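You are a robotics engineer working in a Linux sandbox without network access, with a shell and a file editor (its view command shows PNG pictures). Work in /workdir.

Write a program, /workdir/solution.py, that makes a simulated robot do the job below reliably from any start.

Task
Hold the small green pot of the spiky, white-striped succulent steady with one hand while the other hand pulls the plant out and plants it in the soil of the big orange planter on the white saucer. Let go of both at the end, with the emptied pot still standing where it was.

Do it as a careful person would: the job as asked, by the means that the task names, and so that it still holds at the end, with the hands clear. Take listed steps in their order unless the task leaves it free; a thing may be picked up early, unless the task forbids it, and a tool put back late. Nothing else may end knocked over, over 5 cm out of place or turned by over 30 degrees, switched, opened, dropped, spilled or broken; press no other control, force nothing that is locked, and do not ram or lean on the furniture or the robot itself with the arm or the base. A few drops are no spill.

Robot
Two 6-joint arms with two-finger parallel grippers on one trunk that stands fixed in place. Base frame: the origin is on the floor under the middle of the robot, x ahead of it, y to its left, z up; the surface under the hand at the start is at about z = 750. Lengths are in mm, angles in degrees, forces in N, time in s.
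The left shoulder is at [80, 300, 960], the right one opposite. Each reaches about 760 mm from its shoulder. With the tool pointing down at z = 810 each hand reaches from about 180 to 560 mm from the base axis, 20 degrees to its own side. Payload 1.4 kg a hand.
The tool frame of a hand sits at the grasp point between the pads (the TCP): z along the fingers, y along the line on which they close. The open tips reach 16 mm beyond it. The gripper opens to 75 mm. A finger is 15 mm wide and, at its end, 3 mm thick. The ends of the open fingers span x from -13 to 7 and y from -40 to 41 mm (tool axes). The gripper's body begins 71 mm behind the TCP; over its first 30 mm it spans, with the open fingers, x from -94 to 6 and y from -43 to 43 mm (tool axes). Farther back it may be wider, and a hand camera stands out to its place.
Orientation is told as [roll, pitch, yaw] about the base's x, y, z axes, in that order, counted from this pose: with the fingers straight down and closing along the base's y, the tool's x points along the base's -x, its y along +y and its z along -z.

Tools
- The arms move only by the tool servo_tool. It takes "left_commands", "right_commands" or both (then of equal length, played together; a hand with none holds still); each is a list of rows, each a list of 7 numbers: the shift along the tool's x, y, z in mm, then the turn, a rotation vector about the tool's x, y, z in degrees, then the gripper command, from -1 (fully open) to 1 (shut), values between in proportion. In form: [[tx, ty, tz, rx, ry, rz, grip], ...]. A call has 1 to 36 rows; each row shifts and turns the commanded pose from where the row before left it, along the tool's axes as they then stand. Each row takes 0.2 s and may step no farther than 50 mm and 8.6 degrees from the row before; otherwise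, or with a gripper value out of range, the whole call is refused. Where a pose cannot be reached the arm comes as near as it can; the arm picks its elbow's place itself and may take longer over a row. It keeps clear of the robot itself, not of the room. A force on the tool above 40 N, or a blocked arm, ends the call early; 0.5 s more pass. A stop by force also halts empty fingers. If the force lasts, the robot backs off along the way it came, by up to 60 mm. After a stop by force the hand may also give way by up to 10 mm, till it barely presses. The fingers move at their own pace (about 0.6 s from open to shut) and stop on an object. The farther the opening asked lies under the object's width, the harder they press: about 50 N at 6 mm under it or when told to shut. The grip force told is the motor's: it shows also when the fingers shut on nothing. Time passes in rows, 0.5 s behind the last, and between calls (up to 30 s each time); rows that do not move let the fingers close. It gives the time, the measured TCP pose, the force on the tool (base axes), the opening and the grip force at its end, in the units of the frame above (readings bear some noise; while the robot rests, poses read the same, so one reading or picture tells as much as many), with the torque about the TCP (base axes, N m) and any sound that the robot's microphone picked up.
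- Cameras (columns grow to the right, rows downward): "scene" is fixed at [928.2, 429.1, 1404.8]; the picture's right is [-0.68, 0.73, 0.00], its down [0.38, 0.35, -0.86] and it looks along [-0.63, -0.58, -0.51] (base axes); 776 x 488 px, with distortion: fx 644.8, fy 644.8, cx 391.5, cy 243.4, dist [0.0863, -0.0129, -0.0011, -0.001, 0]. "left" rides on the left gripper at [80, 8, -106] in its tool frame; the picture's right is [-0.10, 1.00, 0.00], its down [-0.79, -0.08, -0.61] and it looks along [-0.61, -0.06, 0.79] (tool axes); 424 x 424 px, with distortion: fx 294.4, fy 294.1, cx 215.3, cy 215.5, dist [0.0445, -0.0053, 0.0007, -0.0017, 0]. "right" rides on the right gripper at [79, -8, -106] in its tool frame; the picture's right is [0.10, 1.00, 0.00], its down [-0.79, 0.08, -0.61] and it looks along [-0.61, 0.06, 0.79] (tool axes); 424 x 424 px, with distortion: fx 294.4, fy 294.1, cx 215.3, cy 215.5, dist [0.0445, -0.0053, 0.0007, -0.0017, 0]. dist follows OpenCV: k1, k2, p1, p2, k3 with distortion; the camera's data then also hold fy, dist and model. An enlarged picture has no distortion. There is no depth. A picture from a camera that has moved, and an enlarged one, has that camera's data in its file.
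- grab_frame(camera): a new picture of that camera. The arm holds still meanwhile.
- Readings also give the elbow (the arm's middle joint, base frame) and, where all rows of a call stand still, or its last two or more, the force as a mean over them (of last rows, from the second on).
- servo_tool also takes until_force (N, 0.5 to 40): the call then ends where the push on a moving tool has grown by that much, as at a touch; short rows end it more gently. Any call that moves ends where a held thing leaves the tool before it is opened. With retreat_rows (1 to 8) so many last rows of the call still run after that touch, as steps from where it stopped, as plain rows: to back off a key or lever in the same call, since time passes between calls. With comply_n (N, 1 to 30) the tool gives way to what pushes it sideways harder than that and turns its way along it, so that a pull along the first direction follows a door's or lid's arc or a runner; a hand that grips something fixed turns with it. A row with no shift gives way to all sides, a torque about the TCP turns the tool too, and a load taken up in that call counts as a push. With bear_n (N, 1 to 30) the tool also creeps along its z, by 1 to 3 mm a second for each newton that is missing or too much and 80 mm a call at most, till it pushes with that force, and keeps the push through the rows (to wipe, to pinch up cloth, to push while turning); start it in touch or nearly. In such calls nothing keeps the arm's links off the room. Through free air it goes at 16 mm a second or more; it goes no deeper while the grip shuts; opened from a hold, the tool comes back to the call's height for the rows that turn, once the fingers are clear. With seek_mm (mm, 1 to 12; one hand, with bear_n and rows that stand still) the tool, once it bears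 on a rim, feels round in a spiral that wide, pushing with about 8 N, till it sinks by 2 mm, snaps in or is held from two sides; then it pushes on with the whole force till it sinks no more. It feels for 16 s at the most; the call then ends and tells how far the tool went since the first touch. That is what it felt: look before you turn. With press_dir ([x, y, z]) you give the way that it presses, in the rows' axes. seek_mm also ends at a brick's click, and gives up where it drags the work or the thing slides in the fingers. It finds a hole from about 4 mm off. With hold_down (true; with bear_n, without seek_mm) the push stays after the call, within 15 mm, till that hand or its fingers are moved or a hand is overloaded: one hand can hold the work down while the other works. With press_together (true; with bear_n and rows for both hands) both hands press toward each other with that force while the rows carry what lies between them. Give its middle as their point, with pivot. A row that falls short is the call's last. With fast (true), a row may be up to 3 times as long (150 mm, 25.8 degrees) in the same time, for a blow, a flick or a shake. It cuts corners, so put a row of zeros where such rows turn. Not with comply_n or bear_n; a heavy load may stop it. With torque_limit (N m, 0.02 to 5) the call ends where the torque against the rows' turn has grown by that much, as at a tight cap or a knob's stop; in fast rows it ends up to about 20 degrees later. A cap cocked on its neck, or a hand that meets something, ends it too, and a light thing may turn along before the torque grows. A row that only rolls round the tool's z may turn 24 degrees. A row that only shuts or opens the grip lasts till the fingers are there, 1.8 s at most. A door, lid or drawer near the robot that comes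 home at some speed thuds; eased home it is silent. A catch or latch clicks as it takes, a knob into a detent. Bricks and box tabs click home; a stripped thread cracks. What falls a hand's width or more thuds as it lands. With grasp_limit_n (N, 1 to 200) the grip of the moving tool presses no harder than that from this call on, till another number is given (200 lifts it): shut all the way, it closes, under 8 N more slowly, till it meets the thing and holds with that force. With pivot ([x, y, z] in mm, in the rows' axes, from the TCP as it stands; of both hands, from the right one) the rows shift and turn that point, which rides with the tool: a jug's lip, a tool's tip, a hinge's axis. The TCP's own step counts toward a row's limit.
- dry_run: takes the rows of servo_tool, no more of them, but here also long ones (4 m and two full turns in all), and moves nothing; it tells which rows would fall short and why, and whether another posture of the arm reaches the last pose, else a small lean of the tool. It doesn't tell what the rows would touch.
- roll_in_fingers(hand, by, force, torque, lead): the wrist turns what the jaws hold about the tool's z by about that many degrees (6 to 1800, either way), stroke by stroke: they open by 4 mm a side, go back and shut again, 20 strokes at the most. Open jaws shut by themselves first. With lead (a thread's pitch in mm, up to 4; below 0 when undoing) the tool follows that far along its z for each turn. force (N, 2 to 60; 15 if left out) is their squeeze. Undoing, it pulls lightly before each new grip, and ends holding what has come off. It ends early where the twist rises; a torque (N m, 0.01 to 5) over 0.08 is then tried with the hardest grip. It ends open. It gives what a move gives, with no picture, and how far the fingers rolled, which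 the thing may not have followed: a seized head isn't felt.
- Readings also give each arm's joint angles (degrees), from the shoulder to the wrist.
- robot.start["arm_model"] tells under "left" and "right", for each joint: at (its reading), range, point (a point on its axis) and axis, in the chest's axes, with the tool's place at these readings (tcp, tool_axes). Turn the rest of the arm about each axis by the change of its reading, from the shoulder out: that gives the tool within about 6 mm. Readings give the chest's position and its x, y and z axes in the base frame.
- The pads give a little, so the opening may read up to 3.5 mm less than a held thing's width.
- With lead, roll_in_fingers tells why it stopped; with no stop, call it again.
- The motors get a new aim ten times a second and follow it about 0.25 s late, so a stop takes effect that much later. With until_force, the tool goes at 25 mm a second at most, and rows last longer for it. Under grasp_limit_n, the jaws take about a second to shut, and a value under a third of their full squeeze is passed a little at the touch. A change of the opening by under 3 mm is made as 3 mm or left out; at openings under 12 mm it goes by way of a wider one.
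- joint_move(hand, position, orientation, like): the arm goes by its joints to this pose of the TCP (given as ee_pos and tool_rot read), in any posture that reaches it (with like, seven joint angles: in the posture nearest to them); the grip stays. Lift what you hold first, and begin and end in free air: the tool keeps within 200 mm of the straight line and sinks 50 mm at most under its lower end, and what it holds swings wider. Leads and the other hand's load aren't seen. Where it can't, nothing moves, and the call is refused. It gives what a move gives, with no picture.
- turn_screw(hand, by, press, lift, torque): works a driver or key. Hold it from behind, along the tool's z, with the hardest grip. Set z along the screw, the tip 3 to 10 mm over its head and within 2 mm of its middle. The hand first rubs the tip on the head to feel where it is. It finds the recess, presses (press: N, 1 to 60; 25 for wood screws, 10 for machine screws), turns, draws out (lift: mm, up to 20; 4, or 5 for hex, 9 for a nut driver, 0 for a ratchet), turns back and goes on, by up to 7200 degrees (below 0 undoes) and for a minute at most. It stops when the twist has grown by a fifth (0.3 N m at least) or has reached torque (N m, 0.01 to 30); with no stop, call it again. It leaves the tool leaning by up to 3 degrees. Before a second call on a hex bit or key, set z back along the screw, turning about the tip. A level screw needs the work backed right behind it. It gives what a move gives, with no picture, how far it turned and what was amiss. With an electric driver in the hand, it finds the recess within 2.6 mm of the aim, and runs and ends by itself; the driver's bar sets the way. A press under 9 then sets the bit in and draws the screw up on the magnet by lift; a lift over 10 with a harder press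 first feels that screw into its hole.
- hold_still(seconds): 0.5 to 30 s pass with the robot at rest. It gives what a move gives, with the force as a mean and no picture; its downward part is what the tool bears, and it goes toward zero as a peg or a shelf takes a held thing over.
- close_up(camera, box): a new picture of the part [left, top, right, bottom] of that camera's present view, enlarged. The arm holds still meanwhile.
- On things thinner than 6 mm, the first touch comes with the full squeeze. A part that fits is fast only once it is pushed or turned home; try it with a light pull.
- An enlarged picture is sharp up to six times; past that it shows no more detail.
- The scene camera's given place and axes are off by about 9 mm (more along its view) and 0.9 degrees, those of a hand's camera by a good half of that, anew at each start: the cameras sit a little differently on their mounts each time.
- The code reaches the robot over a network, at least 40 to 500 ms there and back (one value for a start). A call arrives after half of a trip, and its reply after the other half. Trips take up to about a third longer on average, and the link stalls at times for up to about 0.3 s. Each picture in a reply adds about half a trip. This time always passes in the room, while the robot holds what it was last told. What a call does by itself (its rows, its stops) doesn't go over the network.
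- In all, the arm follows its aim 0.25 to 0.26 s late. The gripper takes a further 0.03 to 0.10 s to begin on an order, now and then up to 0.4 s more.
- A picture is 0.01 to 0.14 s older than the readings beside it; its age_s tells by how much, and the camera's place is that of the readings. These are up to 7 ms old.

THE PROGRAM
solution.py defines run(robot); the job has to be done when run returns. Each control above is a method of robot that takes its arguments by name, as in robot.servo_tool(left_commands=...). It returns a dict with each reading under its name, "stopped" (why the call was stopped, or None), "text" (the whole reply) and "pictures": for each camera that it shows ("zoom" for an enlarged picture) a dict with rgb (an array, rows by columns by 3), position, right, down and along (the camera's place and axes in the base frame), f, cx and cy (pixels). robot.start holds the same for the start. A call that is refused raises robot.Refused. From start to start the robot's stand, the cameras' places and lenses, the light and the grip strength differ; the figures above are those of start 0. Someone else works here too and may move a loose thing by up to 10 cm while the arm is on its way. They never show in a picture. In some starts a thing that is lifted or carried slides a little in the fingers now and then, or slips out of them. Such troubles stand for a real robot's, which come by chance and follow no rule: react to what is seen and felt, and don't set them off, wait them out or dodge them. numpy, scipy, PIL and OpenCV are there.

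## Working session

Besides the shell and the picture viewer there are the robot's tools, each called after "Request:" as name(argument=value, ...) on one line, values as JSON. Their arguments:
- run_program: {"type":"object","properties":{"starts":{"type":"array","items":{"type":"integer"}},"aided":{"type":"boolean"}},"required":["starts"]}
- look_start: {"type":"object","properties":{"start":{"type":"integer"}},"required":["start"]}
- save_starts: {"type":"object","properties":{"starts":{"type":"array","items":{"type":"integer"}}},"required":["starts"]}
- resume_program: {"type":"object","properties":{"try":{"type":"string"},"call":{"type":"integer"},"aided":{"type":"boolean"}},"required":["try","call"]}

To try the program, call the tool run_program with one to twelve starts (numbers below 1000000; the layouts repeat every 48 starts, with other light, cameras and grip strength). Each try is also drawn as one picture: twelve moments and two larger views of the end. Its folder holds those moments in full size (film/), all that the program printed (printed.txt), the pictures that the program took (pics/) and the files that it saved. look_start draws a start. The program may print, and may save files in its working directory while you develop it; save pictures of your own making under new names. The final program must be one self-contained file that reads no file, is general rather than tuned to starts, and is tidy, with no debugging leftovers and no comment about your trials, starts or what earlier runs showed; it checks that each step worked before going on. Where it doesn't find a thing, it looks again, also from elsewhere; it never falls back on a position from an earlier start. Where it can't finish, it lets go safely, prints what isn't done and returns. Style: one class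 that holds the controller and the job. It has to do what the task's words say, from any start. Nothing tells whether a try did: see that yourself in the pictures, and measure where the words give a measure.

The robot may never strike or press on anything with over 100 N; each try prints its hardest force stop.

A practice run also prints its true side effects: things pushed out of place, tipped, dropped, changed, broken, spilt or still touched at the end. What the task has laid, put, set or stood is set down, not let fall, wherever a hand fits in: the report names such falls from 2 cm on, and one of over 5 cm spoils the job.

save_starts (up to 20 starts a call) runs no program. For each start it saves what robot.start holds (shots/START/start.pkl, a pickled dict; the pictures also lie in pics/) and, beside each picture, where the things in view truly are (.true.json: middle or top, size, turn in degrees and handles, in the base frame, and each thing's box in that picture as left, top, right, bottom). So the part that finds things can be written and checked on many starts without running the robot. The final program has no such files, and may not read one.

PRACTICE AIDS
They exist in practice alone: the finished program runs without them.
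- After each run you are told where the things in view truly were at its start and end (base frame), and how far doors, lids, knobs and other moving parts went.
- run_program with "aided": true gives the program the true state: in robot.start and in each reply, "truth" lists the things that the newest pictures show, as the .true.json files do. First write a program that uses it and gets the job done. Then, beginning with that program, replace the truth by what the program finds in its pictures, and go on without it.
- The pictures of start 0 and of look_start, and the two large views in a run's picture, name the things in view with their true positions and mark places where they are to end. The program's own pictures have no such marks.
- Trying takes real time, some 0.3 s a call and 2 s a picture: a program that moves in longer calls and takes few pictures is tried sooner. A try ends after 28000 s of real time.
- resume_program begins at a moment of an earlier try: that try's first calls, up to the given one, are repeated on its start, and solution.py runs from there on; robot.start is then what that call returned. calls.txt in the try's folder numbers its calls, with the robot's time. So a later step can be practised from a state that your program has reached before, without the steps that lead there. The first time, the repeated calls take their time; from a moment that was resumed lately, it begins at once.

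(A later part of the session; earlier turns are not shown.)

View /workdir/dev/m0.png

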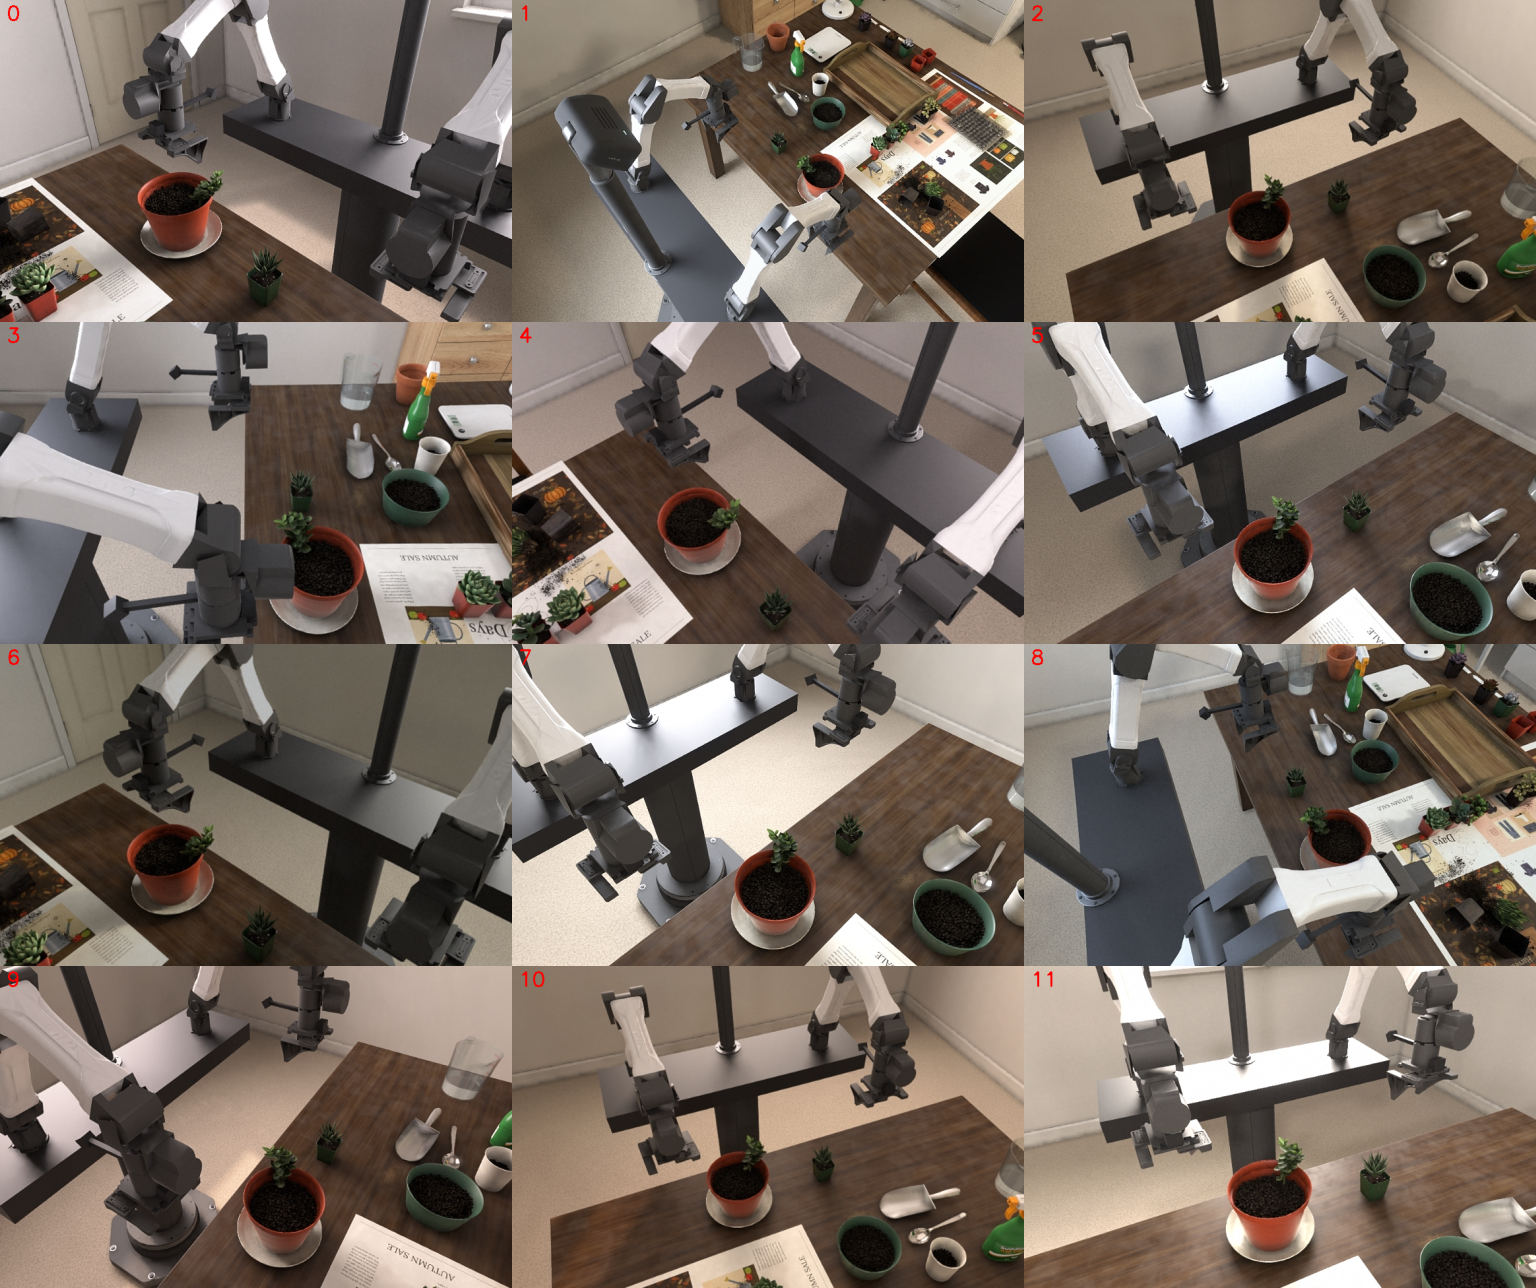

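```bash
cd /workdir; python3 - <<'E'
import json,pickle,cv2,numpy as np
t=json.load(open('shots/1/pics/000_scene.true.json'))['things']
for x in t: print(x)
ims=[]
for s in [0,3,5,7,9,11,16,28]:
    t=json.load(open(f'shots/{s}/pics/000_scene.true.json'))['things']
    g={x['name']:x for x in t}
    d=pickle.load(open(f'shots/{s}/start.pkl','rb'))
    im=d['pictures']['scene']['rgb'][:,:,::-1]
    im=cv2.copyMakeBorder(im,100,100,100,100,0)
    b=g['zebra haworthia nursery pot']['box']; cx=(b[0]+b[2])//2+100; cy=b[1]+100
    ims.append(cv2.resize(im[cy-60:cy+70,cx-50:cx+50],None,fx=3.6,fy=3.6,interpolation=cv2.INTER_CUBIC))
cv2.imwrite('dev/a.png',np.vstack([np.hstack(ims[:4]),np.hstack(ims[4:])]))
E
```

```text
{'name': 'zebra haworthia nursery pot', 'centre': [610.0, 150.0, 779.0], 'size': [51.0, 51.0, 58.0], 'yaw': -90.0, 'tilt': 0, 'foot_top_z': [750.0, 808.0], 'box': [392, 205, 417, 234]}
{'name': 'zebra haworthia', 'centre': [610.0, 148.0, 806.0], 'size': [63.0, 61.0, 106.0], 'yaw': -90.0, 'tilt': 0, 'foot_top_z': [753.0, 859.0], 'box': [391, 198, 415, 223]}
{'name': 'terracotta-coloured planter', 'centre': [615.0, -99.0, 815.0], 'size': [155.0, 155.0, 121.0], 'yaw': -90.0, 'tilt': 0, 'foot_top_z': [754.0, 875.0], 'box': [440, 233, 503, 300]}
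{'name': 'jade crassula', 'centre': [572.0, -51.0, 841.0], 'size': [82.0, 85.0, 167.0], 'yaw': -90.0, 'tilt': 0, 'foot_top_z': [757.0, 925.0], 'box': [431, 235, 461, 268]}
{'name': 'white saucer', 'centre': [610.0, -100.0, 761.0], 'size': [179.0, 176.0, 22.0], 'yaw': -90.0, 'tilt': 0, 'foot_top_z': [750.0, 772.0], 'box': [432, 263, 502, 306]}
{'name': 'metal scoop', 'centre': [795.0, 350.0, 771.0], 'size': [219.0, 75.0, 41.0], 'yaw': 82.0, 'tilt': 0, 'foot_top_z': [750.0, 791.0], 'handles': [[803.0, 415.0, 775.0]], 'box': [387, 123, 433, 177]}
```

View /workdir/dev/a.png

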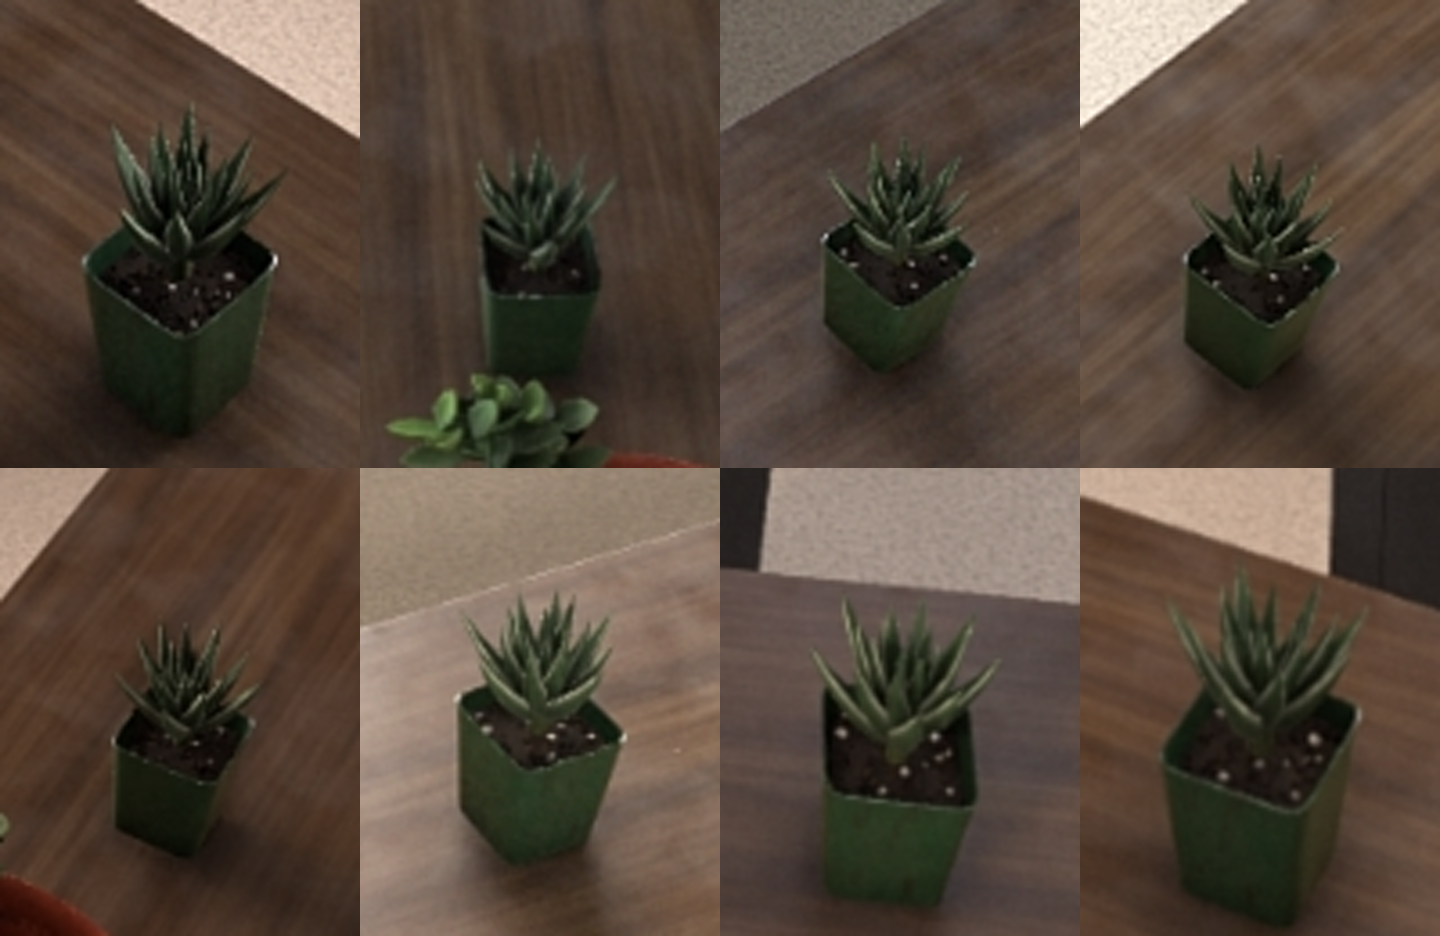

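View /workdir/runs/002_start1/pics/000_scene.png

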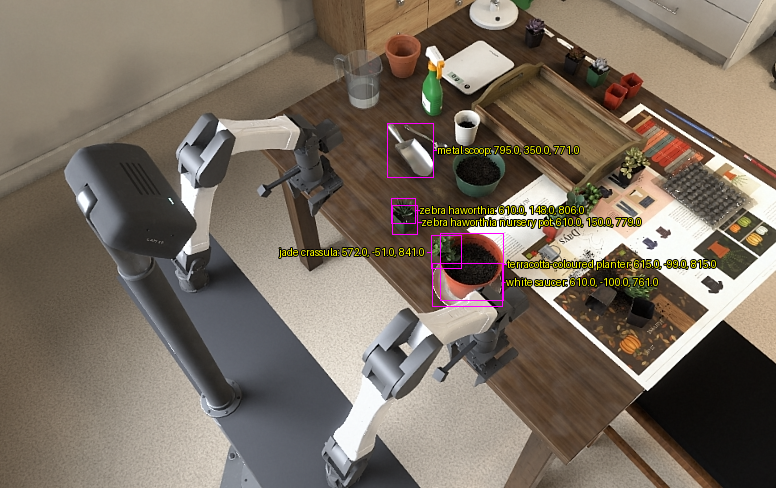

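```bash
cd /workdir; cat > solution.py <<'E'
import numpy as np, os, sys, pickle
def run(robot):
    print(os.getcwd(), os.listdir('.'), sys.version, os.path.exists('/workdir/dev'))
    print([m for m in dir(robot) if not m.startswith('_')])
    T={t['name']:t for t in robot.start['truth']} if isinstance(robot.start['truth'],list) else robot.start['truth']
    print(robot.start['truth'])
    for box in ([350,360,460,470],[190,240,350,400],[170,100,350,270],[540,280,776,488]):
        r=robot.close_up(camera='scene',box=box)
        print(r['text']); print({k:(v if k!='rgb' else v.shape) for k,v in r['pictures']['zoom'].items()})
    r=robot.servo_tool(left_commands=[[0,0,-20,0,0,0,1]]*4,right_commands=[[0,0,-20,0,0,0,0]]*4)
    print(r['text']); print(r.keys(), r['pictures'].keys())
    r=robot.dry_run(left_commands=[[-300,0,0,0,0,0,1]])
    print(r['text']); print(r.keys())
    r=robot.grab_frame(camera='left'); print(r['text'],r.keys())
    r=robot.grab_frame(camera='right')
    r=robot.hold_still(seconds=1); print(r['text'])
E
```

```text
(no output)
```

Request:
run_program(starts=[0], aided=true)

```text
start 0: the program ran to its end; ended at 5 s after 9 calls; force stops 0; side effects: none; picture: runs/005_start0/film.png
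truly, at the start (base frame, mm): zebra haworthia nursery pot middle [510.0, 50.0, 779.0], turned -90.0 degrees; zebra haworthia middle [510.0, 48.0, 806.0], turned -90.0 degrees; terracotta-coloured planter middle [515.0, -199.0, 815.0], turned -90.0 degrees; jade crassula middle [472.0, -151.0, 841.0], turned -90.0 degrees; white saucer middle [510.0, -200.0, 761.0], turned -90.0 degrees; metal scoop middle [695.0, 250.0, 771.0], turned 82.0 degrees; dusty empty nursery pot middle [734.0, -458.0, 773.0], turned -82.0 degrees; watering jug middle [735.0, 535.0, 822.0], turned 110.0 degrees; green echeveria middle [805.0, -231.0, 801.0], turned -89.0 degrees; green echeveria nursery pot middle [809.0, -229.0, 779.0], turned -89.0 degrees
truly, at the end (base frame, mm): zebra haworthia nursery pot middle [510.0, 50.0, 779.0], turned -90.0 degrees; zebra haworthia middle [510.0, 48.0, 806.0], turned -90.0 degrees; jade crassula middle [472.0, -151.0, 841.0], turned -90.0 degrees; terracotta-coloured planter middle [515.0, -199.0, 815.0], turned -90.0 degrees; white saucer middle [510.0, -200.0, 761.0], turned -90.0 degrees; metal scoop middle [695.0, 250.0, 771.0], turned 82.0 degrees; dusty empty nursery pot middle [734.0, -458.0, 773.0], turned -82.0 degrees; watering jug middle [735.0, 535.0, 822.0], turned 110.0 degrees; green echeveria middle [805.0, -231.0, 801.0], turned -89.0 degrees
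 ,  0.3489, -0.8576]), 'along': array([-0.6301, -0.5817, -0.5144]), 'f': 1530.8, 'cx': -146.6, 'cy': -85.3, 'age_s': 0.048, 'rgb': (487, 776, 3)}
time: 2.6
left_ee_pos: [395.9, 302.5, 960.1]
left_tool_rot: [0.3, 0.6, 0.0]
left_force: [0.0, 0.0, -1.9]
left_ft_torque: [0.02, -0.03, 0.0]
left_gripper_width: 0.0
left_grip_force: 34.7
left_joint angles: [-0.2, 24.6, 0.0, 79.1, 76.8, 90.3, -0.3]
left_elbow: [190.0, 300.9, 1200.1]
right_ee_pos: [395.2, -299.4, 958.3]
right_tool_rot: [-0.3, 0.8, 0.6]
right_force: [-0.2, 0.1, -1.7]
right_ft_torque: [-0.04, -0.04, 0.02]
right_gripper_width: 38.0
right_grip_force: 0.0
right_joint angles: [0.3, 24.7, 0.0, 79.5, 76.6, 90.3, -0.3]
right_elbow: [190.0, -299.0, 1200.2]
left joints allow a turn about the tool's z of: [120.0, -120.0]
right joints allow a turn about the tool's z of: [120.0, -120.0]
chest position: [-0.1, -0.1, 959.8]
chest axes: [[1.0, 0.0, 0.0], [0.0, 1.0, 0.0], [0.0, 0.0, 1.0]]
dict_keys(['stopped', 'text', 'time', 'left_ee_pos', 'left_tool_rot', 'left_force', 'left_ft_torque', 'left_gripper_width', 'left_grip_force', 'left_joint angles', 'left_elbow', 'right_ee_pos', 'right_tool_rot', 'right_force', 'right_ft_torque', 'right_gripper_width', 'right_grip_force', 'right_joint angles', 'right_elbow', "left joints allow a turn about the tool's z of", "right joints allow a turn about the tool's z of", 'chest position', 'chest axes', 'truth', 'pictures']) dict_keys([])
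left hand would fall short: row 1 (row 1: joint 4 at its end (1 is at the shoulder); short by 231.0 mm and 0.0 degrees; no clear posture reaches the last pose from here)
dict_keys(['stopped', 'text', 'left hand would fall short', 'truth', 'pictures'])
taken dict_keys(['stopped', 'text', 'taken', 'truth', 'pictures'])
time: 5.0
left_ee_pos: [396.0, 302.5, 960.2]
left_tool_rot: [0.3, 0.5, 0.0]
left_force: [0.9, -0.2, -2.0]
left_mean force: [-0.1, 0.66, -2.04]
left_ft_torque: [0.04, -0.04, -0.03]
left_gripper_width: 0.0
left_grip_force: 34.2
left_joint angles: [-0.2, 24.6, 0.0, 79.1, 76.8, 90.3, -0.3]
left_elbow: [190.0, 300.9, 1200.1]
right_ee_pos: [395.3, -299.4, 958.4]
right_tool_rot: [-0.3, 0.8, 0.6]
right_force: [0.1, -0.4, -2.0]
right_mean force: [0.21, 0.19, -1.79]
right_ft_torque: [0.02, -0.01, 0.03]
right_gripper_width: 38.0
right_grip_force: 0.1
right_joint angles: [0.3, 24.7, 0.0, 79.5, 76.6, 90.3, -0.3]
right_elbow: [190.0, -299.0, 1200.2]
chest position: [-0.1, -0.1, 959.8]
chest axes: [[1.0, 0.0, 0.0], [0.0, 1.0, 0.0], [0.0, 0.0, 1.0]]
```

```bash
cd /workdir; ls -R runs/005_start0 | head -50; head -c 2500 runs/005_start0/printed.txt; cat runs/005_start0/calls.txt; python3 - <<'E'
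import cv2,glob,numpy as np
fs=sorted(glob.glob('runs/005_start0/pics/*zoom*.png'))
print(fs)
ims=[cv2.imread(f) for f in fs]
ims=[cv2.copyMakeBorder(i,0,max(0,600-i.shape[0]),0,max(0,776-i.shape[1]),0)[:600,:776] for i in ims]
cv2.imwrite('dev/a.png',np.vstack([np.hstack(ims[:2]),np.hstack(ims[2:4])]))
E
```

```text
runs/005_start0:
calls.txt
film
film.png
pics
printed.txt
solution.py

runs/005_start0/film:
00_0s.png
01_0s.png
02_0s.png
03_0s.png
04_0s.png
05_0s.png
06_5s.png
07_5s.png
08_5s.png
09_5s.png
10_5s.png
11_5s.png

runs/005_start0/pics:
000_left.json
000_left.png
000_right.json
000_right.png
000_scene.json
000_scene.png
001_zoom.json
001_zoom.png
002_zoom.json
002_zoom.png
003_zoom.json
003_zoom.png
004_zoom.json
004_zoom.png
007_left.json
007_left.png
008_right.json
008_right.png
/workdir/runs/005_start0 ['.link', 'solution.py', 'printed.txt', 'pics'] 3.13.15 (main, Aug  5 2026, 12:25:43) [GCC 15.3.0] True
['Refused', 'start']
[{'name': 'zebra haworthia nursery pot', 'centre': [510.0, 50.0, 779.0], 'size': [51.0, 51.0, 58.0], 'yaw': -90.0, 'tilt': 0, 'foot_top_z': [750.0, 808.0]}, {'name': 'zebra haworthia', 'centre': [510.0, 48.0, 806.0], 'size': [63.0, 61.0, 106.0], 'yaw': -90.0, 'tilt': 0, 'foot_top_z': [753.0, 859.0]}, {'name': 'terracotta-coloured planter', 'centre': [515.0, -199.0, 815.0], 'size': [155.0, 155.0, 121.0], 'yaw': -90.0, 'tilt': 0, 'foot_top_z': [754.0, 875.0]}, {'name': 'jade crassula', 'centre': [472.0, -151.0, 841.0], 'size': [82.0, 85.0, 167.0], 'yaw': -90.0, 'tilt': 0, 'foot_top_z': [757.0, 925.0]}, {'name': 'white saucer', 'centre': [510.0, -200.0, 761.0], 'size': [179.0, 176.0, 22.0], 'yaw': -90.0, 'tilt': 0, 'foot_top_z': [750.0, 772.0]}, {'name': 'metal scoop', 'centre': [695.0, 250.0, 771.0], 'size': [219.0, 75.0, 41.0], 'yaw':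 82.0, 'tilt': 0, 'foot_top_z': [750.0, 791.0], 'handles': [[703.0, 315.0, 775.0]]}, {'name': 'dusty empty nursery pot', 'centre': [734.0, -458.0, 773.0], 'size': [51.0, 51.0, 58.0], 'yaw': -82.0, 'tilt': 85, 'foot_top_z': [745.0, 801.0]}, {'name': 'watering jug', 'centre': [735.0, 535.0, 822.0], 'size': [173.0, 120.0, 145.0], 'yaw': 110.0, 'tilt': 0, 'foot_top_z': [750.0, 895.0], 'handles': [[708.0, 611.0, 830.0]]}, {'name': 'green echeveria', 'centre': [805.0, -231.0, 801.0], 'size': [72.0, 78.0, 96.0], 'yaw': -89.0, 'tilt': 0, 'foot_top_z': [753.0, 849.0]}, {'name': 'green echeveria nursery pot', 'centre': [809.0, -229.0, 779.0], 'size': [51.0, 51.0, 58.0], 'yaw': -89.0, 'tilt': 0, 'foot_top_z': [750.0, 808.0]}]
4.50 times; it has an f, cx and cy of its own
{'position': array([ 928.2,  429.1, 1404.8]), 'right': array([-0.6783,  0.7348,  0.    ]), 'down': array([ 0.378 ,  0.3489, -0.8576]), 'along': array([-0.6301, -0.5817, -0.5144]), 'f': 2901.7, 'cx': 327.2, 'cy': -523.3, 'age_s': 0.028, 'rgb': (487, 776, 3)}
3.06 times; it has an f, cx and cy of its own
{'position': array([ 928.2,  429.1, 1404.8]), 'right': array([-0.6783,  0.7348,  0.    ]), 'down': array([ 0.378 ,  0.3489, -0.8576]), 'along': array([-0.6301, -0.5817, -0.5144]), 'f': 1974.0, 'cx': 756.7, 'cy': 10.2, 'age_s': 0.033, 'rgb': (487, 776, 3)}
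2.88 times; it has an f, cx and cy of its own
{'position': array([ 928.2,  429.1, 1404.8]), 'right': array([-0.6783,  0.7348,  0.    ]), 'down': array([ 0.378 ,  0.3489, -0.81 0.1 s close_up
2 0.4 s close_up
3 0.7 s close_up
4 1.0 s close_up
5 2.6 s servo_tool
6 2.8 s dry_run
7 2.9 s grab_frame
8 3.2 s grab_frame
9 5.0 s hold_still
['runs/005_start0/pics/001_zoom.png', 'runs/005_start0/pics/002_zoom.png', 'runs/005_start0/pics/003_zoom.png', 'runs/005_start0/pics/004_zoom.png']
```

View /workdir/dev/a.png

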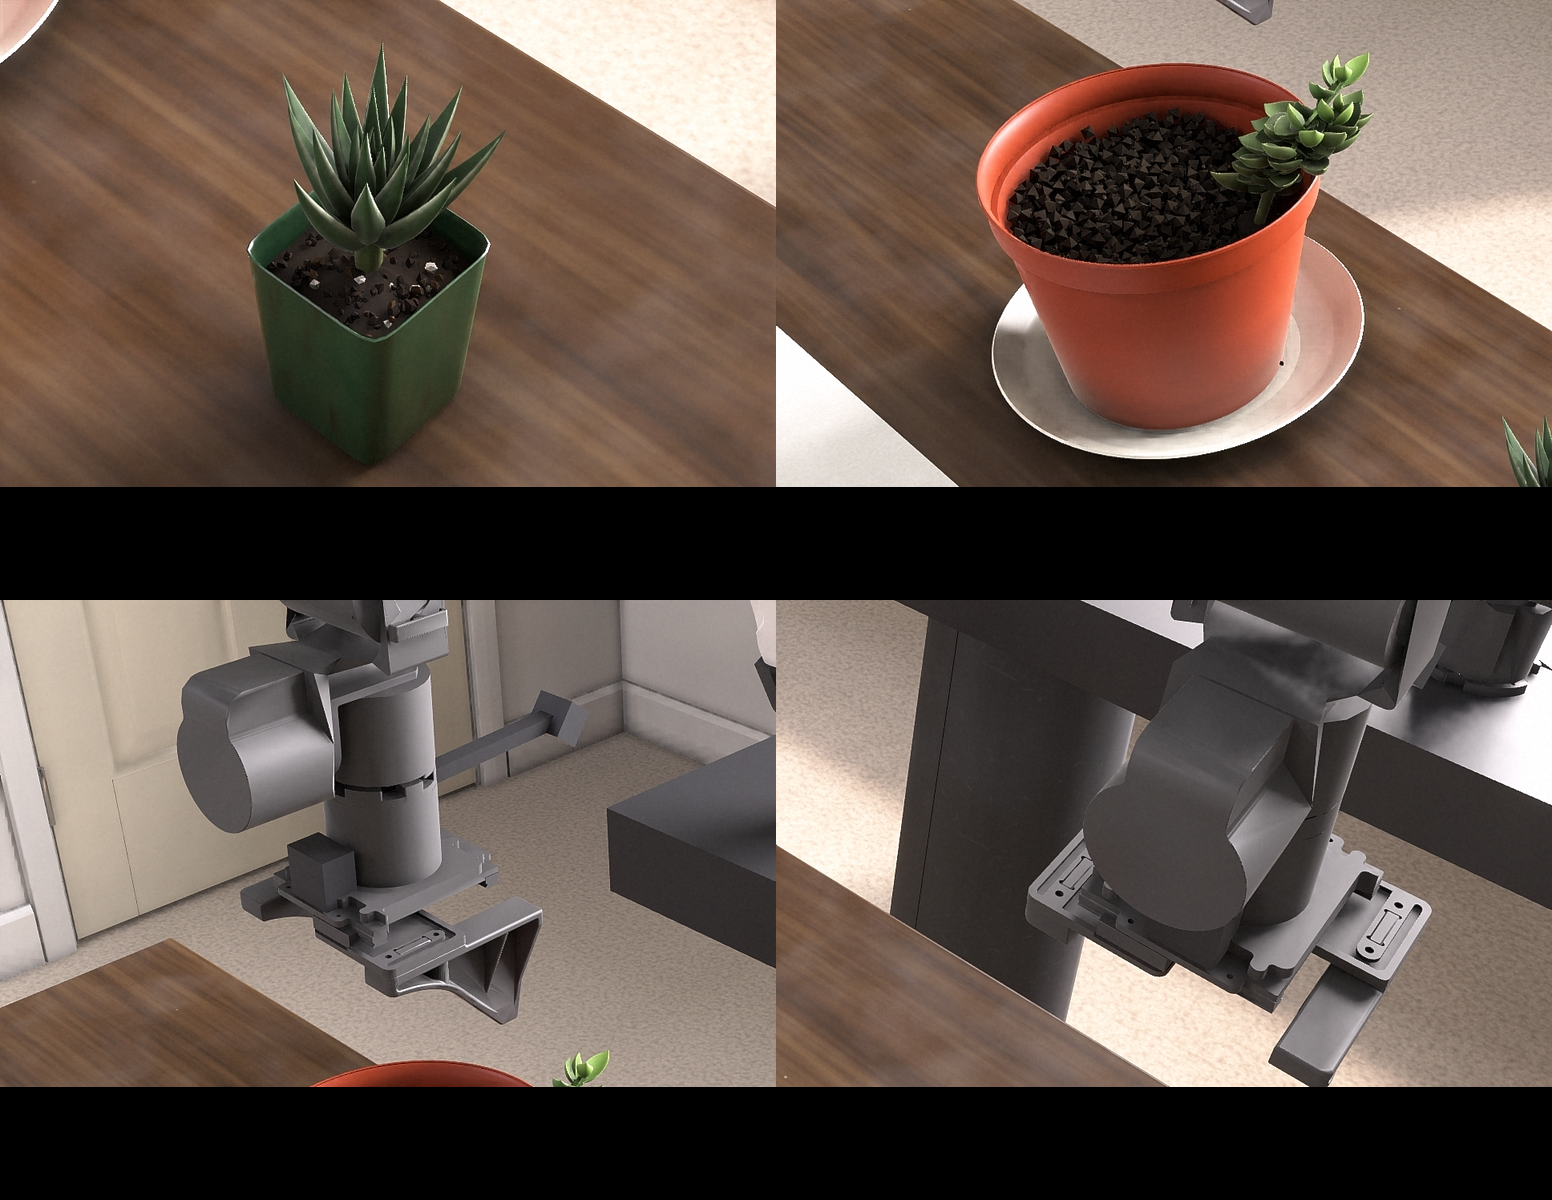

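```bash
cd /workdir; cat > dev/kin.py <<'E'
import numpy as np, pickle
from scipy.spatial.transform import Rotation as Rot
from scipy.optimize import least_squares
R0=np.diag([-1.,1,-1])
def rpy2R(r): return Rot.from_euler('xyz',r,degrees=True).as_matrix()@R0
def R2rpy(R): return Rot.from_matrix(R@R0.T).as_euler('xyz',degrees=True)
def aim(head,pitch,roll=0):
    "tool pointing along heading, pitch below horizontal"
    return Rot.from_euler('z',head,degrees=True).as_matrix()@Rot.from_euler('y',pitch-90,degrees=True).as_matrix()@R0@Rot.from_euler('z',roll,degrees=True).as_matrix()
class Arm:
    def __init__(s,start,h):
        m=start['arm_model'][h]; s.m=m
        s.idx=[i for i in range(7) if np.linalg.norm(m['axis'][i])>.5]
        c=np.array(start['chest position'])
        s.at=np.array(m['at'])[s.idx]; s.rng=np.array(m['range'])[s.idx]
        s.pt=np.array(m['point'])[s.idx]+c; s.ax=np.array(m['axis'])[s.idx]; s.ax/=np.linalg.norm(s.ax,axis=1)[:,None]
        s.tcp=np.array(m['tcp'])+c; s.R=np.array(m['tool_axes']).T
    def fk(s,q,pts=False):
        R=np.eye(3); t=np.zeros(3); P=[]
        for i in range(6):
            P.append(R@s.pt[i]+t)
            Ri=Rot.from_rotvec(s.ax[i]*np.radians(q[i]-s.at[i])).as_matrix()
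            t=R@(s.pt[i]-Ri@s.pt[i])+t; R=R@Ri
        if pts: return R@s.tcp+t,R@s.R,np.array(P)
        return R@s.tcp+t,R@s.R
    def ik(s,p,R,q0=None):
        def f(q):
            a,B=s.fk(q); return np.r_[a-p,np.degrees(Rot.from_matrix(B@R.T).as_rotvec())*3]
        r=least_squares(f,s.at if q0 is None else q0,bounds=(s.rng[:,0],s.rng[:,1]),max_nfev=60)
        return r.x,np.linalg.norm(r.fun)
E
cat > dev/t1.py <<'E'
from kin import *
st=pickle.load(open('../shots/0/start.pkl','rb'))
L,Rr=Arm(st,'left'),Arm(st,'right')
np.set_printoptions(precision=0,suppress=True,linewidth=200)
print(L.fk(np.array([-0.2, 24.6, 79.1, 76.8, 90.3, -0.3])))
pots=[(510,50),(510,100),(510,150),(560,100),(610,100),(610,150)]
print('LEFT on pot')
for x,y in pots:
  for head in (0,-90):
    print((x,y),head,end=': ')
    for pitch in (20,30,40,50,60,70,80,90):
        q,e=L.ik(np.array([x,y,785.]),aim(head,pitch))
        print(f'{pitch}:', 'ok' if e<1 else f'{e:.0f}',end='  ')
    print(L.ik(np.array([x,y,785.]),aim(head,45)))
print('RIGHT on plant')
for x,y in pots:
  h0=np.degrees(np.arctan2(y+300,x-60))
  for z in (820,900,960):
    print((x,y),z,round(h0),end=': ')
    for pitch in (0,10,20,30,40,50,60,70,80,90):
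        q,e=Rr.ik(np.array([x,y,z]),aim(h0,pitch))
        print(f'{pitch}:', 'ok' if e<1 else f'{e:.0f}',end='  ')
    print(Rr.ik(np.array([x,y,z]),aim(h0,30)))
print('RIGHT on planter')
for x,y in pots:
  y-=250;x+=5
  h0=np.degrees(np.arctan2(y+300,x-60))
  for z in (860,960):
    print((x,y),z,round(h0),end=': ')
    for pitch in (0,10,20,30,40,50,60,70,80,90):
        q,e=Rr.ik(np.array([x,y,z]),aim(h0,pitch))
        print(f'{pitch}:', 'ok' if e<1 else f'{e:.0f}',end='  ')
    print()
E
cd dev; python3 t1.py
```

```text
(array([396., 302., 960.]), array([[-1.,  0., -0.],
       [ 0.,  1.,  0.],
       [ 0.,  0., -1.]]))
LEFT on pot
(510, 50) 0: 20: ok  30: ok  40: ok  50: ok  60: ok  70: ok  80: ok  90: 13  (array([ 35.,  43., 100.,  -3., 114.,  26.]), np.float64(4.4808749756147563e-13))
(510, 50) -90: 20: ok  30: ok  40: ok  50: ok  60: ok  70: ok  80: ok  90: 3  (array([ 20.,  53.,  78.,  30.,  48., -63.]), np.float64(1.9125929723355292e-13))
(510, 100) 0: 20: ok  30: ok  40: ok  50: ok  60: ok  70: ok  80: ok  90: ok  (array([ 29.,  39., 109.,  -9., 110.,  21.]), np.float64(2.0642397061750646e-13))
(510, 100) -90: 20: ok  30: ok  40: ok  50: ok  60: ok  70: ok  80: ok  90: ok  (array([ 14.,  51.,  81.,  34.,  47., -70.]), np.float64(1.1278757601014985e-12))
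(510, 150) 0: 20: ok  30: ok  40: ok  50: ok  60: ok  70: ok  80: ok  90: ok  (array([ 22.,  36., 116., -14., 106.,  16.]), np.float64(1.7130542114620838e-13))
(510, 150) -90: 20: ok  30: ok  40: ok  50: ok  60: ok  70: ok  80: ok  90: ok  (array([  8.,  50.,  82.,  40.,  46., -79.]), np.float64(5.176293844859362e-13))
(560, 100) 0: 20: ok  30: ok  40: ok  50: ok  60: ok  70: ok  80: 5  90: 28  (array([ 26.,  46.,  95.,  -3., 108.,  19.]), np.float64(3.270408647415062e-13))
(560, 100) -90: 20: ok  30: ok  40: ok  50: ok  60: ok  70: ok  80: 4  90: 14  (array([ 13.,  63.,  58.,  47.,  46., -72.]), np.float64(5.572638455252099e-13))
(610, 100) 0: 20: ok  30: ok  40: ok  50: ok  60: ok  70: 9  80: 32  90: 55  (array([ 23.,  55.,  79.,   4., 106.,  17.]), np.float64(7.269525829793281e-13))
(610, 100) -90: 20: ok  30: 1  40: 5  50: 9  60: 15  70: 23  80: 31  90: 40  (array([ 12.,  85.,  14.,  67.,  46., -72.]), np.float64(6.812243397074569))
(610, 150) 0: 20: ok  30: ok  40: ok  50: ok  60: ok  70: ok  80: 23  90: 47  (array([ 18.,  51.,  86.,  -1., 103.,  13.]), np.float64(3.1060702740269273e-13))
(610, 150) -90: 20: 4  30: 4  40: 5  50: 7  60: 11  70: 16  80: 22  90: 29  (array([  7.,  85.,  14.,  73.,  46., -79.]), np.float64(5.916724685740077))
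RIGHT on plant
(510, 50) 820 38: 0: ok  10: ok  20: ok  30: ok  40: ok  50: ok  60: ok  70: 2  80: 26  90: 51  (array([ 38.,  43., 104., -27.,  90.,   0.]), np.float64(3.270418999327192e-13))
(510, 50) 900 38: 0: ok  10: ok  20: ok  30: ok  40: ok  50: ok  60: ok  70: 14  80: 39  90: 63  (array([ 38.,  33., 100., -13.,  90.,   0.]), np.float64(1.1982886939430083e-13))
(510, 50) 960 38: 0: ok  10: ok  20: ok  30: ok  40: ok  50: ok  60: 3  70: 28  80: 52  90: 76  (array([38., 28., 93., -1., 90.,  0.]), np.float64(1.8194505687366623e-13))
(510, 100) 820 42: 0: ok  10: ok  20: ok  30: ok  40: ok  50: ok  60: ok  70: 20  80: 44  90: 69  (array([ 42.,  49.,  93., -22.,  90.,   0.]), np.float64(4.258076952102394e-13))
(510, 100) 900 42: 0: ok  10: ok  20: ok  30: ok  40: ok  50: ok  60: 7  70: 31  80: 56  90: 81  (array([42., 39., 89., -9., 90.,  0.]), np.float64(3.8736458569071023e-13))
(510, 100) 960 42: 0: ok  10: ok  20: ok  30: ok  40: ok  50: ok  60: 20  70: 44  80: 69  90: 93  (array([42., 35., 82.,  3., 90.,  0.]), np.float64(2.862598419668885e-12))
(510, 150) 820 45: 0: ok  10: ok  20: ok  30: ok  40: ok  50: ok  60: 15  70: 39  80: 64  90: 88  (array([ 45.,  55.,  81., -16.,  90.,   0.]), np.float64(5.915109606736443e-13))
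(510, 150) 900 45: 0: ok  10: ok  20: ok  30: ok  40: ok  50: 1  60: 26  70: 50  80: 75  90: 99  (array([45., 47., 76., -3., 90.,  0.]), np.float64(2.7527674350179003e-13))
(510, 150) 960 45: 0: ok  10: ok  20: ok  30: ok  40: ok  50: 13  60: 38  70: 62  80: 87  90: 111  (array([45., 43., 68.,  8., 90.,  0.]), np.float64(4.290882930581472e-13))
(560, 100) 820 39: 0: ok  10: ok  20: ok  30: ok  40: ok  50: ok  60: 17  70: 42  80: 66  90: 91  (array([ 39.,  56.,  79., -15.,  90.,   0.]), np.float64(4.693499206170784e-13))
(560, 100) 900 39: 0: ok  10: ok  20: ok  30: ok  40: ok  50: 4  60: 28  70: 52  80: 77  90: 101  (array([39., 48., 75., -2., 90.,  0.]), np.float64(4.855063864844537e-12))
(560, 100) 960 39: 0: ok  10: ok  20: ok  30: ok  40: ok  50: 15  60: 40  70: 64  80: 89  90: 113  (array([39., 44., 67.,  9., 90.,  0.]), np.float64(9.37594417896999e-12))
(610, 100) 820 36: 0: ok  10: ok  20: ok  30: ok  40: ok  50: 17  60: 41  70: 65  80: 89  90: 113  (array([36., 65., 60., -5., 90.,  0.]), np.float64(4.3081308987770833e-13))
(610, 100) 900 36: 0: ok  10: ok  20: ok  30: ok  40: 3  50: 26  60: 50  70: 75  80: 99  90: 123  (array([36., 58., 54.,  7., 90.,  0.]), np.float64(3.8916744259337844e-13))
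(610, 100) 960 36: 0: ok  10: ok  20: ok  30: ok  40: 13  50: 37  60: 61  70: 86  80: 110  90: 135  (array([36., 57., 43., 20., 90.,  0.]), np.float64(2.7858713695303514e-13))
(610, 150) 820 39: 0: ok  10: ok  20: ok  30: ok  40: 14  50: 36  60: 60  70: 83  80: 107  90: 131  (array([39., 76., 38.,  6., 90.,  0.]), np.float64(5.219265909390681e-13))
(610, 150) 900 39: 0: ok  10: ok  20: ok  30: ok  40: 21  50: 45  60: 68  70: 92  80: 116  90: 140  (array([39., 74., 24., 22., 90.,  0.]), np.float64(4.864384763098064e-13))
(610, 150) 960 39: 0: ok  10: ok  20: ok  30: 8  40: 31  50: 55  60: 79  70: 103  80: 127  90: 151  (array([39., 73., 14., 31., 90.,  0.]), np.float64(8.135054435990089))
RIGHT on planter
(515, -200) 860 12: 0: 12  10: ok  20: ok  30: ok  40: ok  50: ok  60: ok  70: ok  80: ok  90: ok  
(515, -200) 960 12: 0: ok  10: ok  20: ok  30: ok  40: ok  50: ok  60: ok  70: ok  80: ok  90: 24  
(515, -150) 860 18: 0: 9  10: ok  20: ok  30: ok  40: ok  50: ok  60: ok  70: ok  80: ok  90: 4  
(515, -150) 960 18: 0: ok  10: ok  20: ok  30: ok  40: ok  50: ok  60: ok  70: ok  80: 5  90: 30  
(515, -100) 860 24: 0: 5  10: ok  20: ok  30: ok  40: ok  50: ok  60: ok  70: ok  80: ok  90: 14  
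(515, -100) 960 24: 0: ok  10: ok  20: ok  30: ok  40: ok  50: ok  60: ok  70: ok  80: 13  90: 38  
(565, -150) 860 17: 0: ok  10: ok  20: ok  30: ok  40: ok  50: ok  60: ok  70: ok  80: 7  90: 32  
(565, -150) 960 17: 0: ok  10: ok  20: ok  30: ok  40: ok  50: ok  60: ok  70: 5  80: 29  90: 53  
(615, -150) 860 15: 0: ok  10: ok  20: ok  30: ok  40: ok  50: ok  60: ok  70: 10  80: 34  90: 59  
(615, -150) 960 15: 0: ok  10: ok  20: ok  30: ok  40: ok  50: ok  60: 6  70: 30  80: 55  90: 79  
(615, -100) 860 20: 0: ok  10: ok  20: ok  30: ok  40: ok  50: ok  60: ok  70: 18  80: 43  90: 67  
(615, -100) 960 20: 0: ok  10: ok  20: ok  30: ok  40: ok  50: ok  60: 13  70: 38  80: 62  90: 87  
```

```bash
cd /workdir; cat > dev/lib.py <<'E'
import numpy as np, pickle, os
from kin import *
np.set_printoptions(precision=1,suppress=True,linewidth=200)
class Ctl:
    def __init__(s,robot,grip=None):
        s.r=robot; s.last=dict(robot.start); s.grip=grip or {'left':-1,'right':-1}; s.n=0
        s.truth={t['name']:t for t in robot.start.get('truth',[])}
    def upd(s,r):
        s.last.update(r)
        for t in r.get('truth') or []: s.truth[t['name']]=t
        return r
    def pose(s,h): return np.array(s.last[h+'_ee_pos']),rpy2R(s.last[h+'_tool_rot'])
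    def rows(s,R,dp,dR,grip,step=30,rstep=6,n=None):
        rv=Rot.from_matrix(R.T@dR@R).as_rotvec(degrees=True)
        n=n or int(max(1,np.ceil(np.linalg.norm(dp)/step),np.ceil(np.linalg.norm(rv)/rstep)))
        out=[]; Rc=R.copy(); D=Rot.from_rotvec(rv/n,degrees=True).as_matrix()
        for i in range(n):
            out.append([*map(float,Rc.T@dp/n),*map(float,rv/n),float(grip)]); Rc=Rc@D
        return out
    def shift(s,h,dp,dR=np.eye(3),step=30,rstep=6,n=None,**kw):
        p,R=s.pose(h)
        rows=s.rows(R,np.array(dp,float),dR,s.grip[h],step,rstep,n)
        for i in range(0,len(rows),36):
            r=s.upd(s.r.servo_tool(**{h+'_commands':rows[i:i+36]},**kw))
            if r['stopped']: print('STOP',r['stopped']); break
        return r
    def go(s,h,p,R=None,it=1,tol=1.0,**kw):
        for i in range(it):
            p0,Rr=s.pose(h)
            if i and np.linalg.norm(p-p0)<tol: break
            r=s.shift(h,np.array(p,float)-p0,np.eye(3) if R is None else R@Rr.T,**kw)
            p1,R1=s.pose(h)
            print('go',h,np.array(p),'->',p1,'err',p1-p,'rot',None if R is None else Rot.from_matrix(R1@R.T).as_rotvec(degrees=True),'F',s.last[h+'_force'])
        return r
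    def setgrip(s,h,g,**kw):
        s.grip[h]=g
        r=s.upd(s.r.servo_tool(**{h+'_commands':[[0,0,0,0,0,0,g]]*2},**kw))
        print('grip',h,g,s.last[h+'_gripper_width'],s.last[h+'_grip_force'],s.last[h+'_ee_pos'],s.last[h+'_force'])
        return r
    def save(s,r,key,name):
        pic=r['pictures'][key]
        pickle.dump(dict(pic=pic,state={k:v for k,v in s.last.items() if k not in('pictures','text')},truth=r.get('truth')),open(f'{s.n:02d}_{name}.pkl','wb')); s.n+=1
        return pic
    def grab(s,c): 
        r=s.upd(s.r.grab_frame(camera=c)); return s.save(r,c,c)
    def zoom(s,c,box): 
        r=s.upd(s.r.close_up(camera=c,box=[int(b) for b in box])); return s.save(r,'zoom',c+'z')
    def zoomat(s,P,half=120):
        if not hasattr(s,'scene'):
            s.scene=s.r.start.get('pictures',{}).get('scene') or s.grab('scene')
        c=s.scene; v=np.array(P)-c['position']; z=v@c['along']
        u=c['cx']+c['f']*(v@c['right'])/z; w=c['cy']+c['f']*(v@c['down'])/z; k=half*c['f']/z
        return s.zoom('scene',[max(0,u-k),max(0,w-k),min(776,u+k),min(488,w+k)])
    def show(s,*names):
        for n in names or ('zebra haworthia nursery pot','zebra haworthia','terracotta-coloured planter','jade crassula'):
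            t=s.truth.get(n)
            if t: print('  TRUE',n[-12:],t['centre'],'yaw',t['yaw'],'tilt',t['tilt'],t['foot_top_z'])
E
cat > dev/sheet.py <<'E'
import sys,glob,cv2,numpy as np,os
d=sys.argv[1]; pat=sys.argv[2] if len(sys.argv)>2 else '*'
cols=int(sys.argv[3]) if len(sys.argv)>3 else 4
fs=[f for f in sorted(glob.glob(f'{d}/pics/{pat}.png')) if not os.path.basename(f).startswith('000')]
if len(sys.argv)>4: fs=fs[int(sys.argv[4]):int(sys.argv[5])]
W=1600//cols; H=min(W,500)
out=[]
for f in fs:
    im=cv2.imread(f); k=min(W/im.shape[1],H/im.shape[0]); im=cv2.resize(im,None,fx=k,fy=k,interpolation=cv2.INTER_AREA)
    im=cv2.copyMakeBorder(im,0,max(0,H-im.shape[0]),0,max(0,W-im.shape[1]),0)[:H,:W].copy()
    cv2.putText(im,os.path.basename(f)[:-4],(4,16),0,.5,(0,255,255),1); out.append(im)
while len(out)%cols: out.append(np.zeros_like(out[0]))
cv2.imwrite('/workdir/dev/a.png',np.vstack([np.hstack(out[i:i+cols]) for i in range(0,len(out),cols)]))
E
cat > solution.py <<'E'
import sys; sys.path.insert(0,'/workdir/dev')
from lib import *
def run(robot):
    c=Ctl(robot)
    pot=np.array(c.truth['zebra haworthia nursery pot']['centre'])
    for i in range(3):
        c.shift('left',[0,0,0]); print(c.pose('left')[0])
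    for d in (2,2,2,2,-2,-2,-2,-2):
        c.shift('left',[0,0,d]); print(d,c.pose('left')[0],c.last['left_force'])
    for d in (2,2,2,2,-2,-2,-2,-2):
        c.shift('left',[0,d,0]); print(d,c.pose('left')[0],c.last['left_force'])
    RL=aim(-80,45); 
    c.go('left',pot+[0,0,6]-RL[:,2]*170,RL,it=3); c.grab('left')
    h0=np.degrees(np.arctan2(pot[1]+300,pot[0]-60)); RR=aim(h0,28)
    c.go('right',[400,-300,980]); 
    c.go('right',pot+[0,0,140]-RR[:,2]*200,RR); c.grab('right')
    c.go('right',pot+[0,0,41]-RR[:,2]*120,RR,it=3); c.grab('right')
    c.go('left',pot+[0,0,6]-RL[:,2]*70,RL,it=3); c.grab('left')
    c.go('right',pot+[0,0,41]-RR[:,2]*70,RR,it=3); c.grab('right')
    c.zoomat(pot+[0,0,50],200)
    c.show()
E
```

```text
(no output)
```

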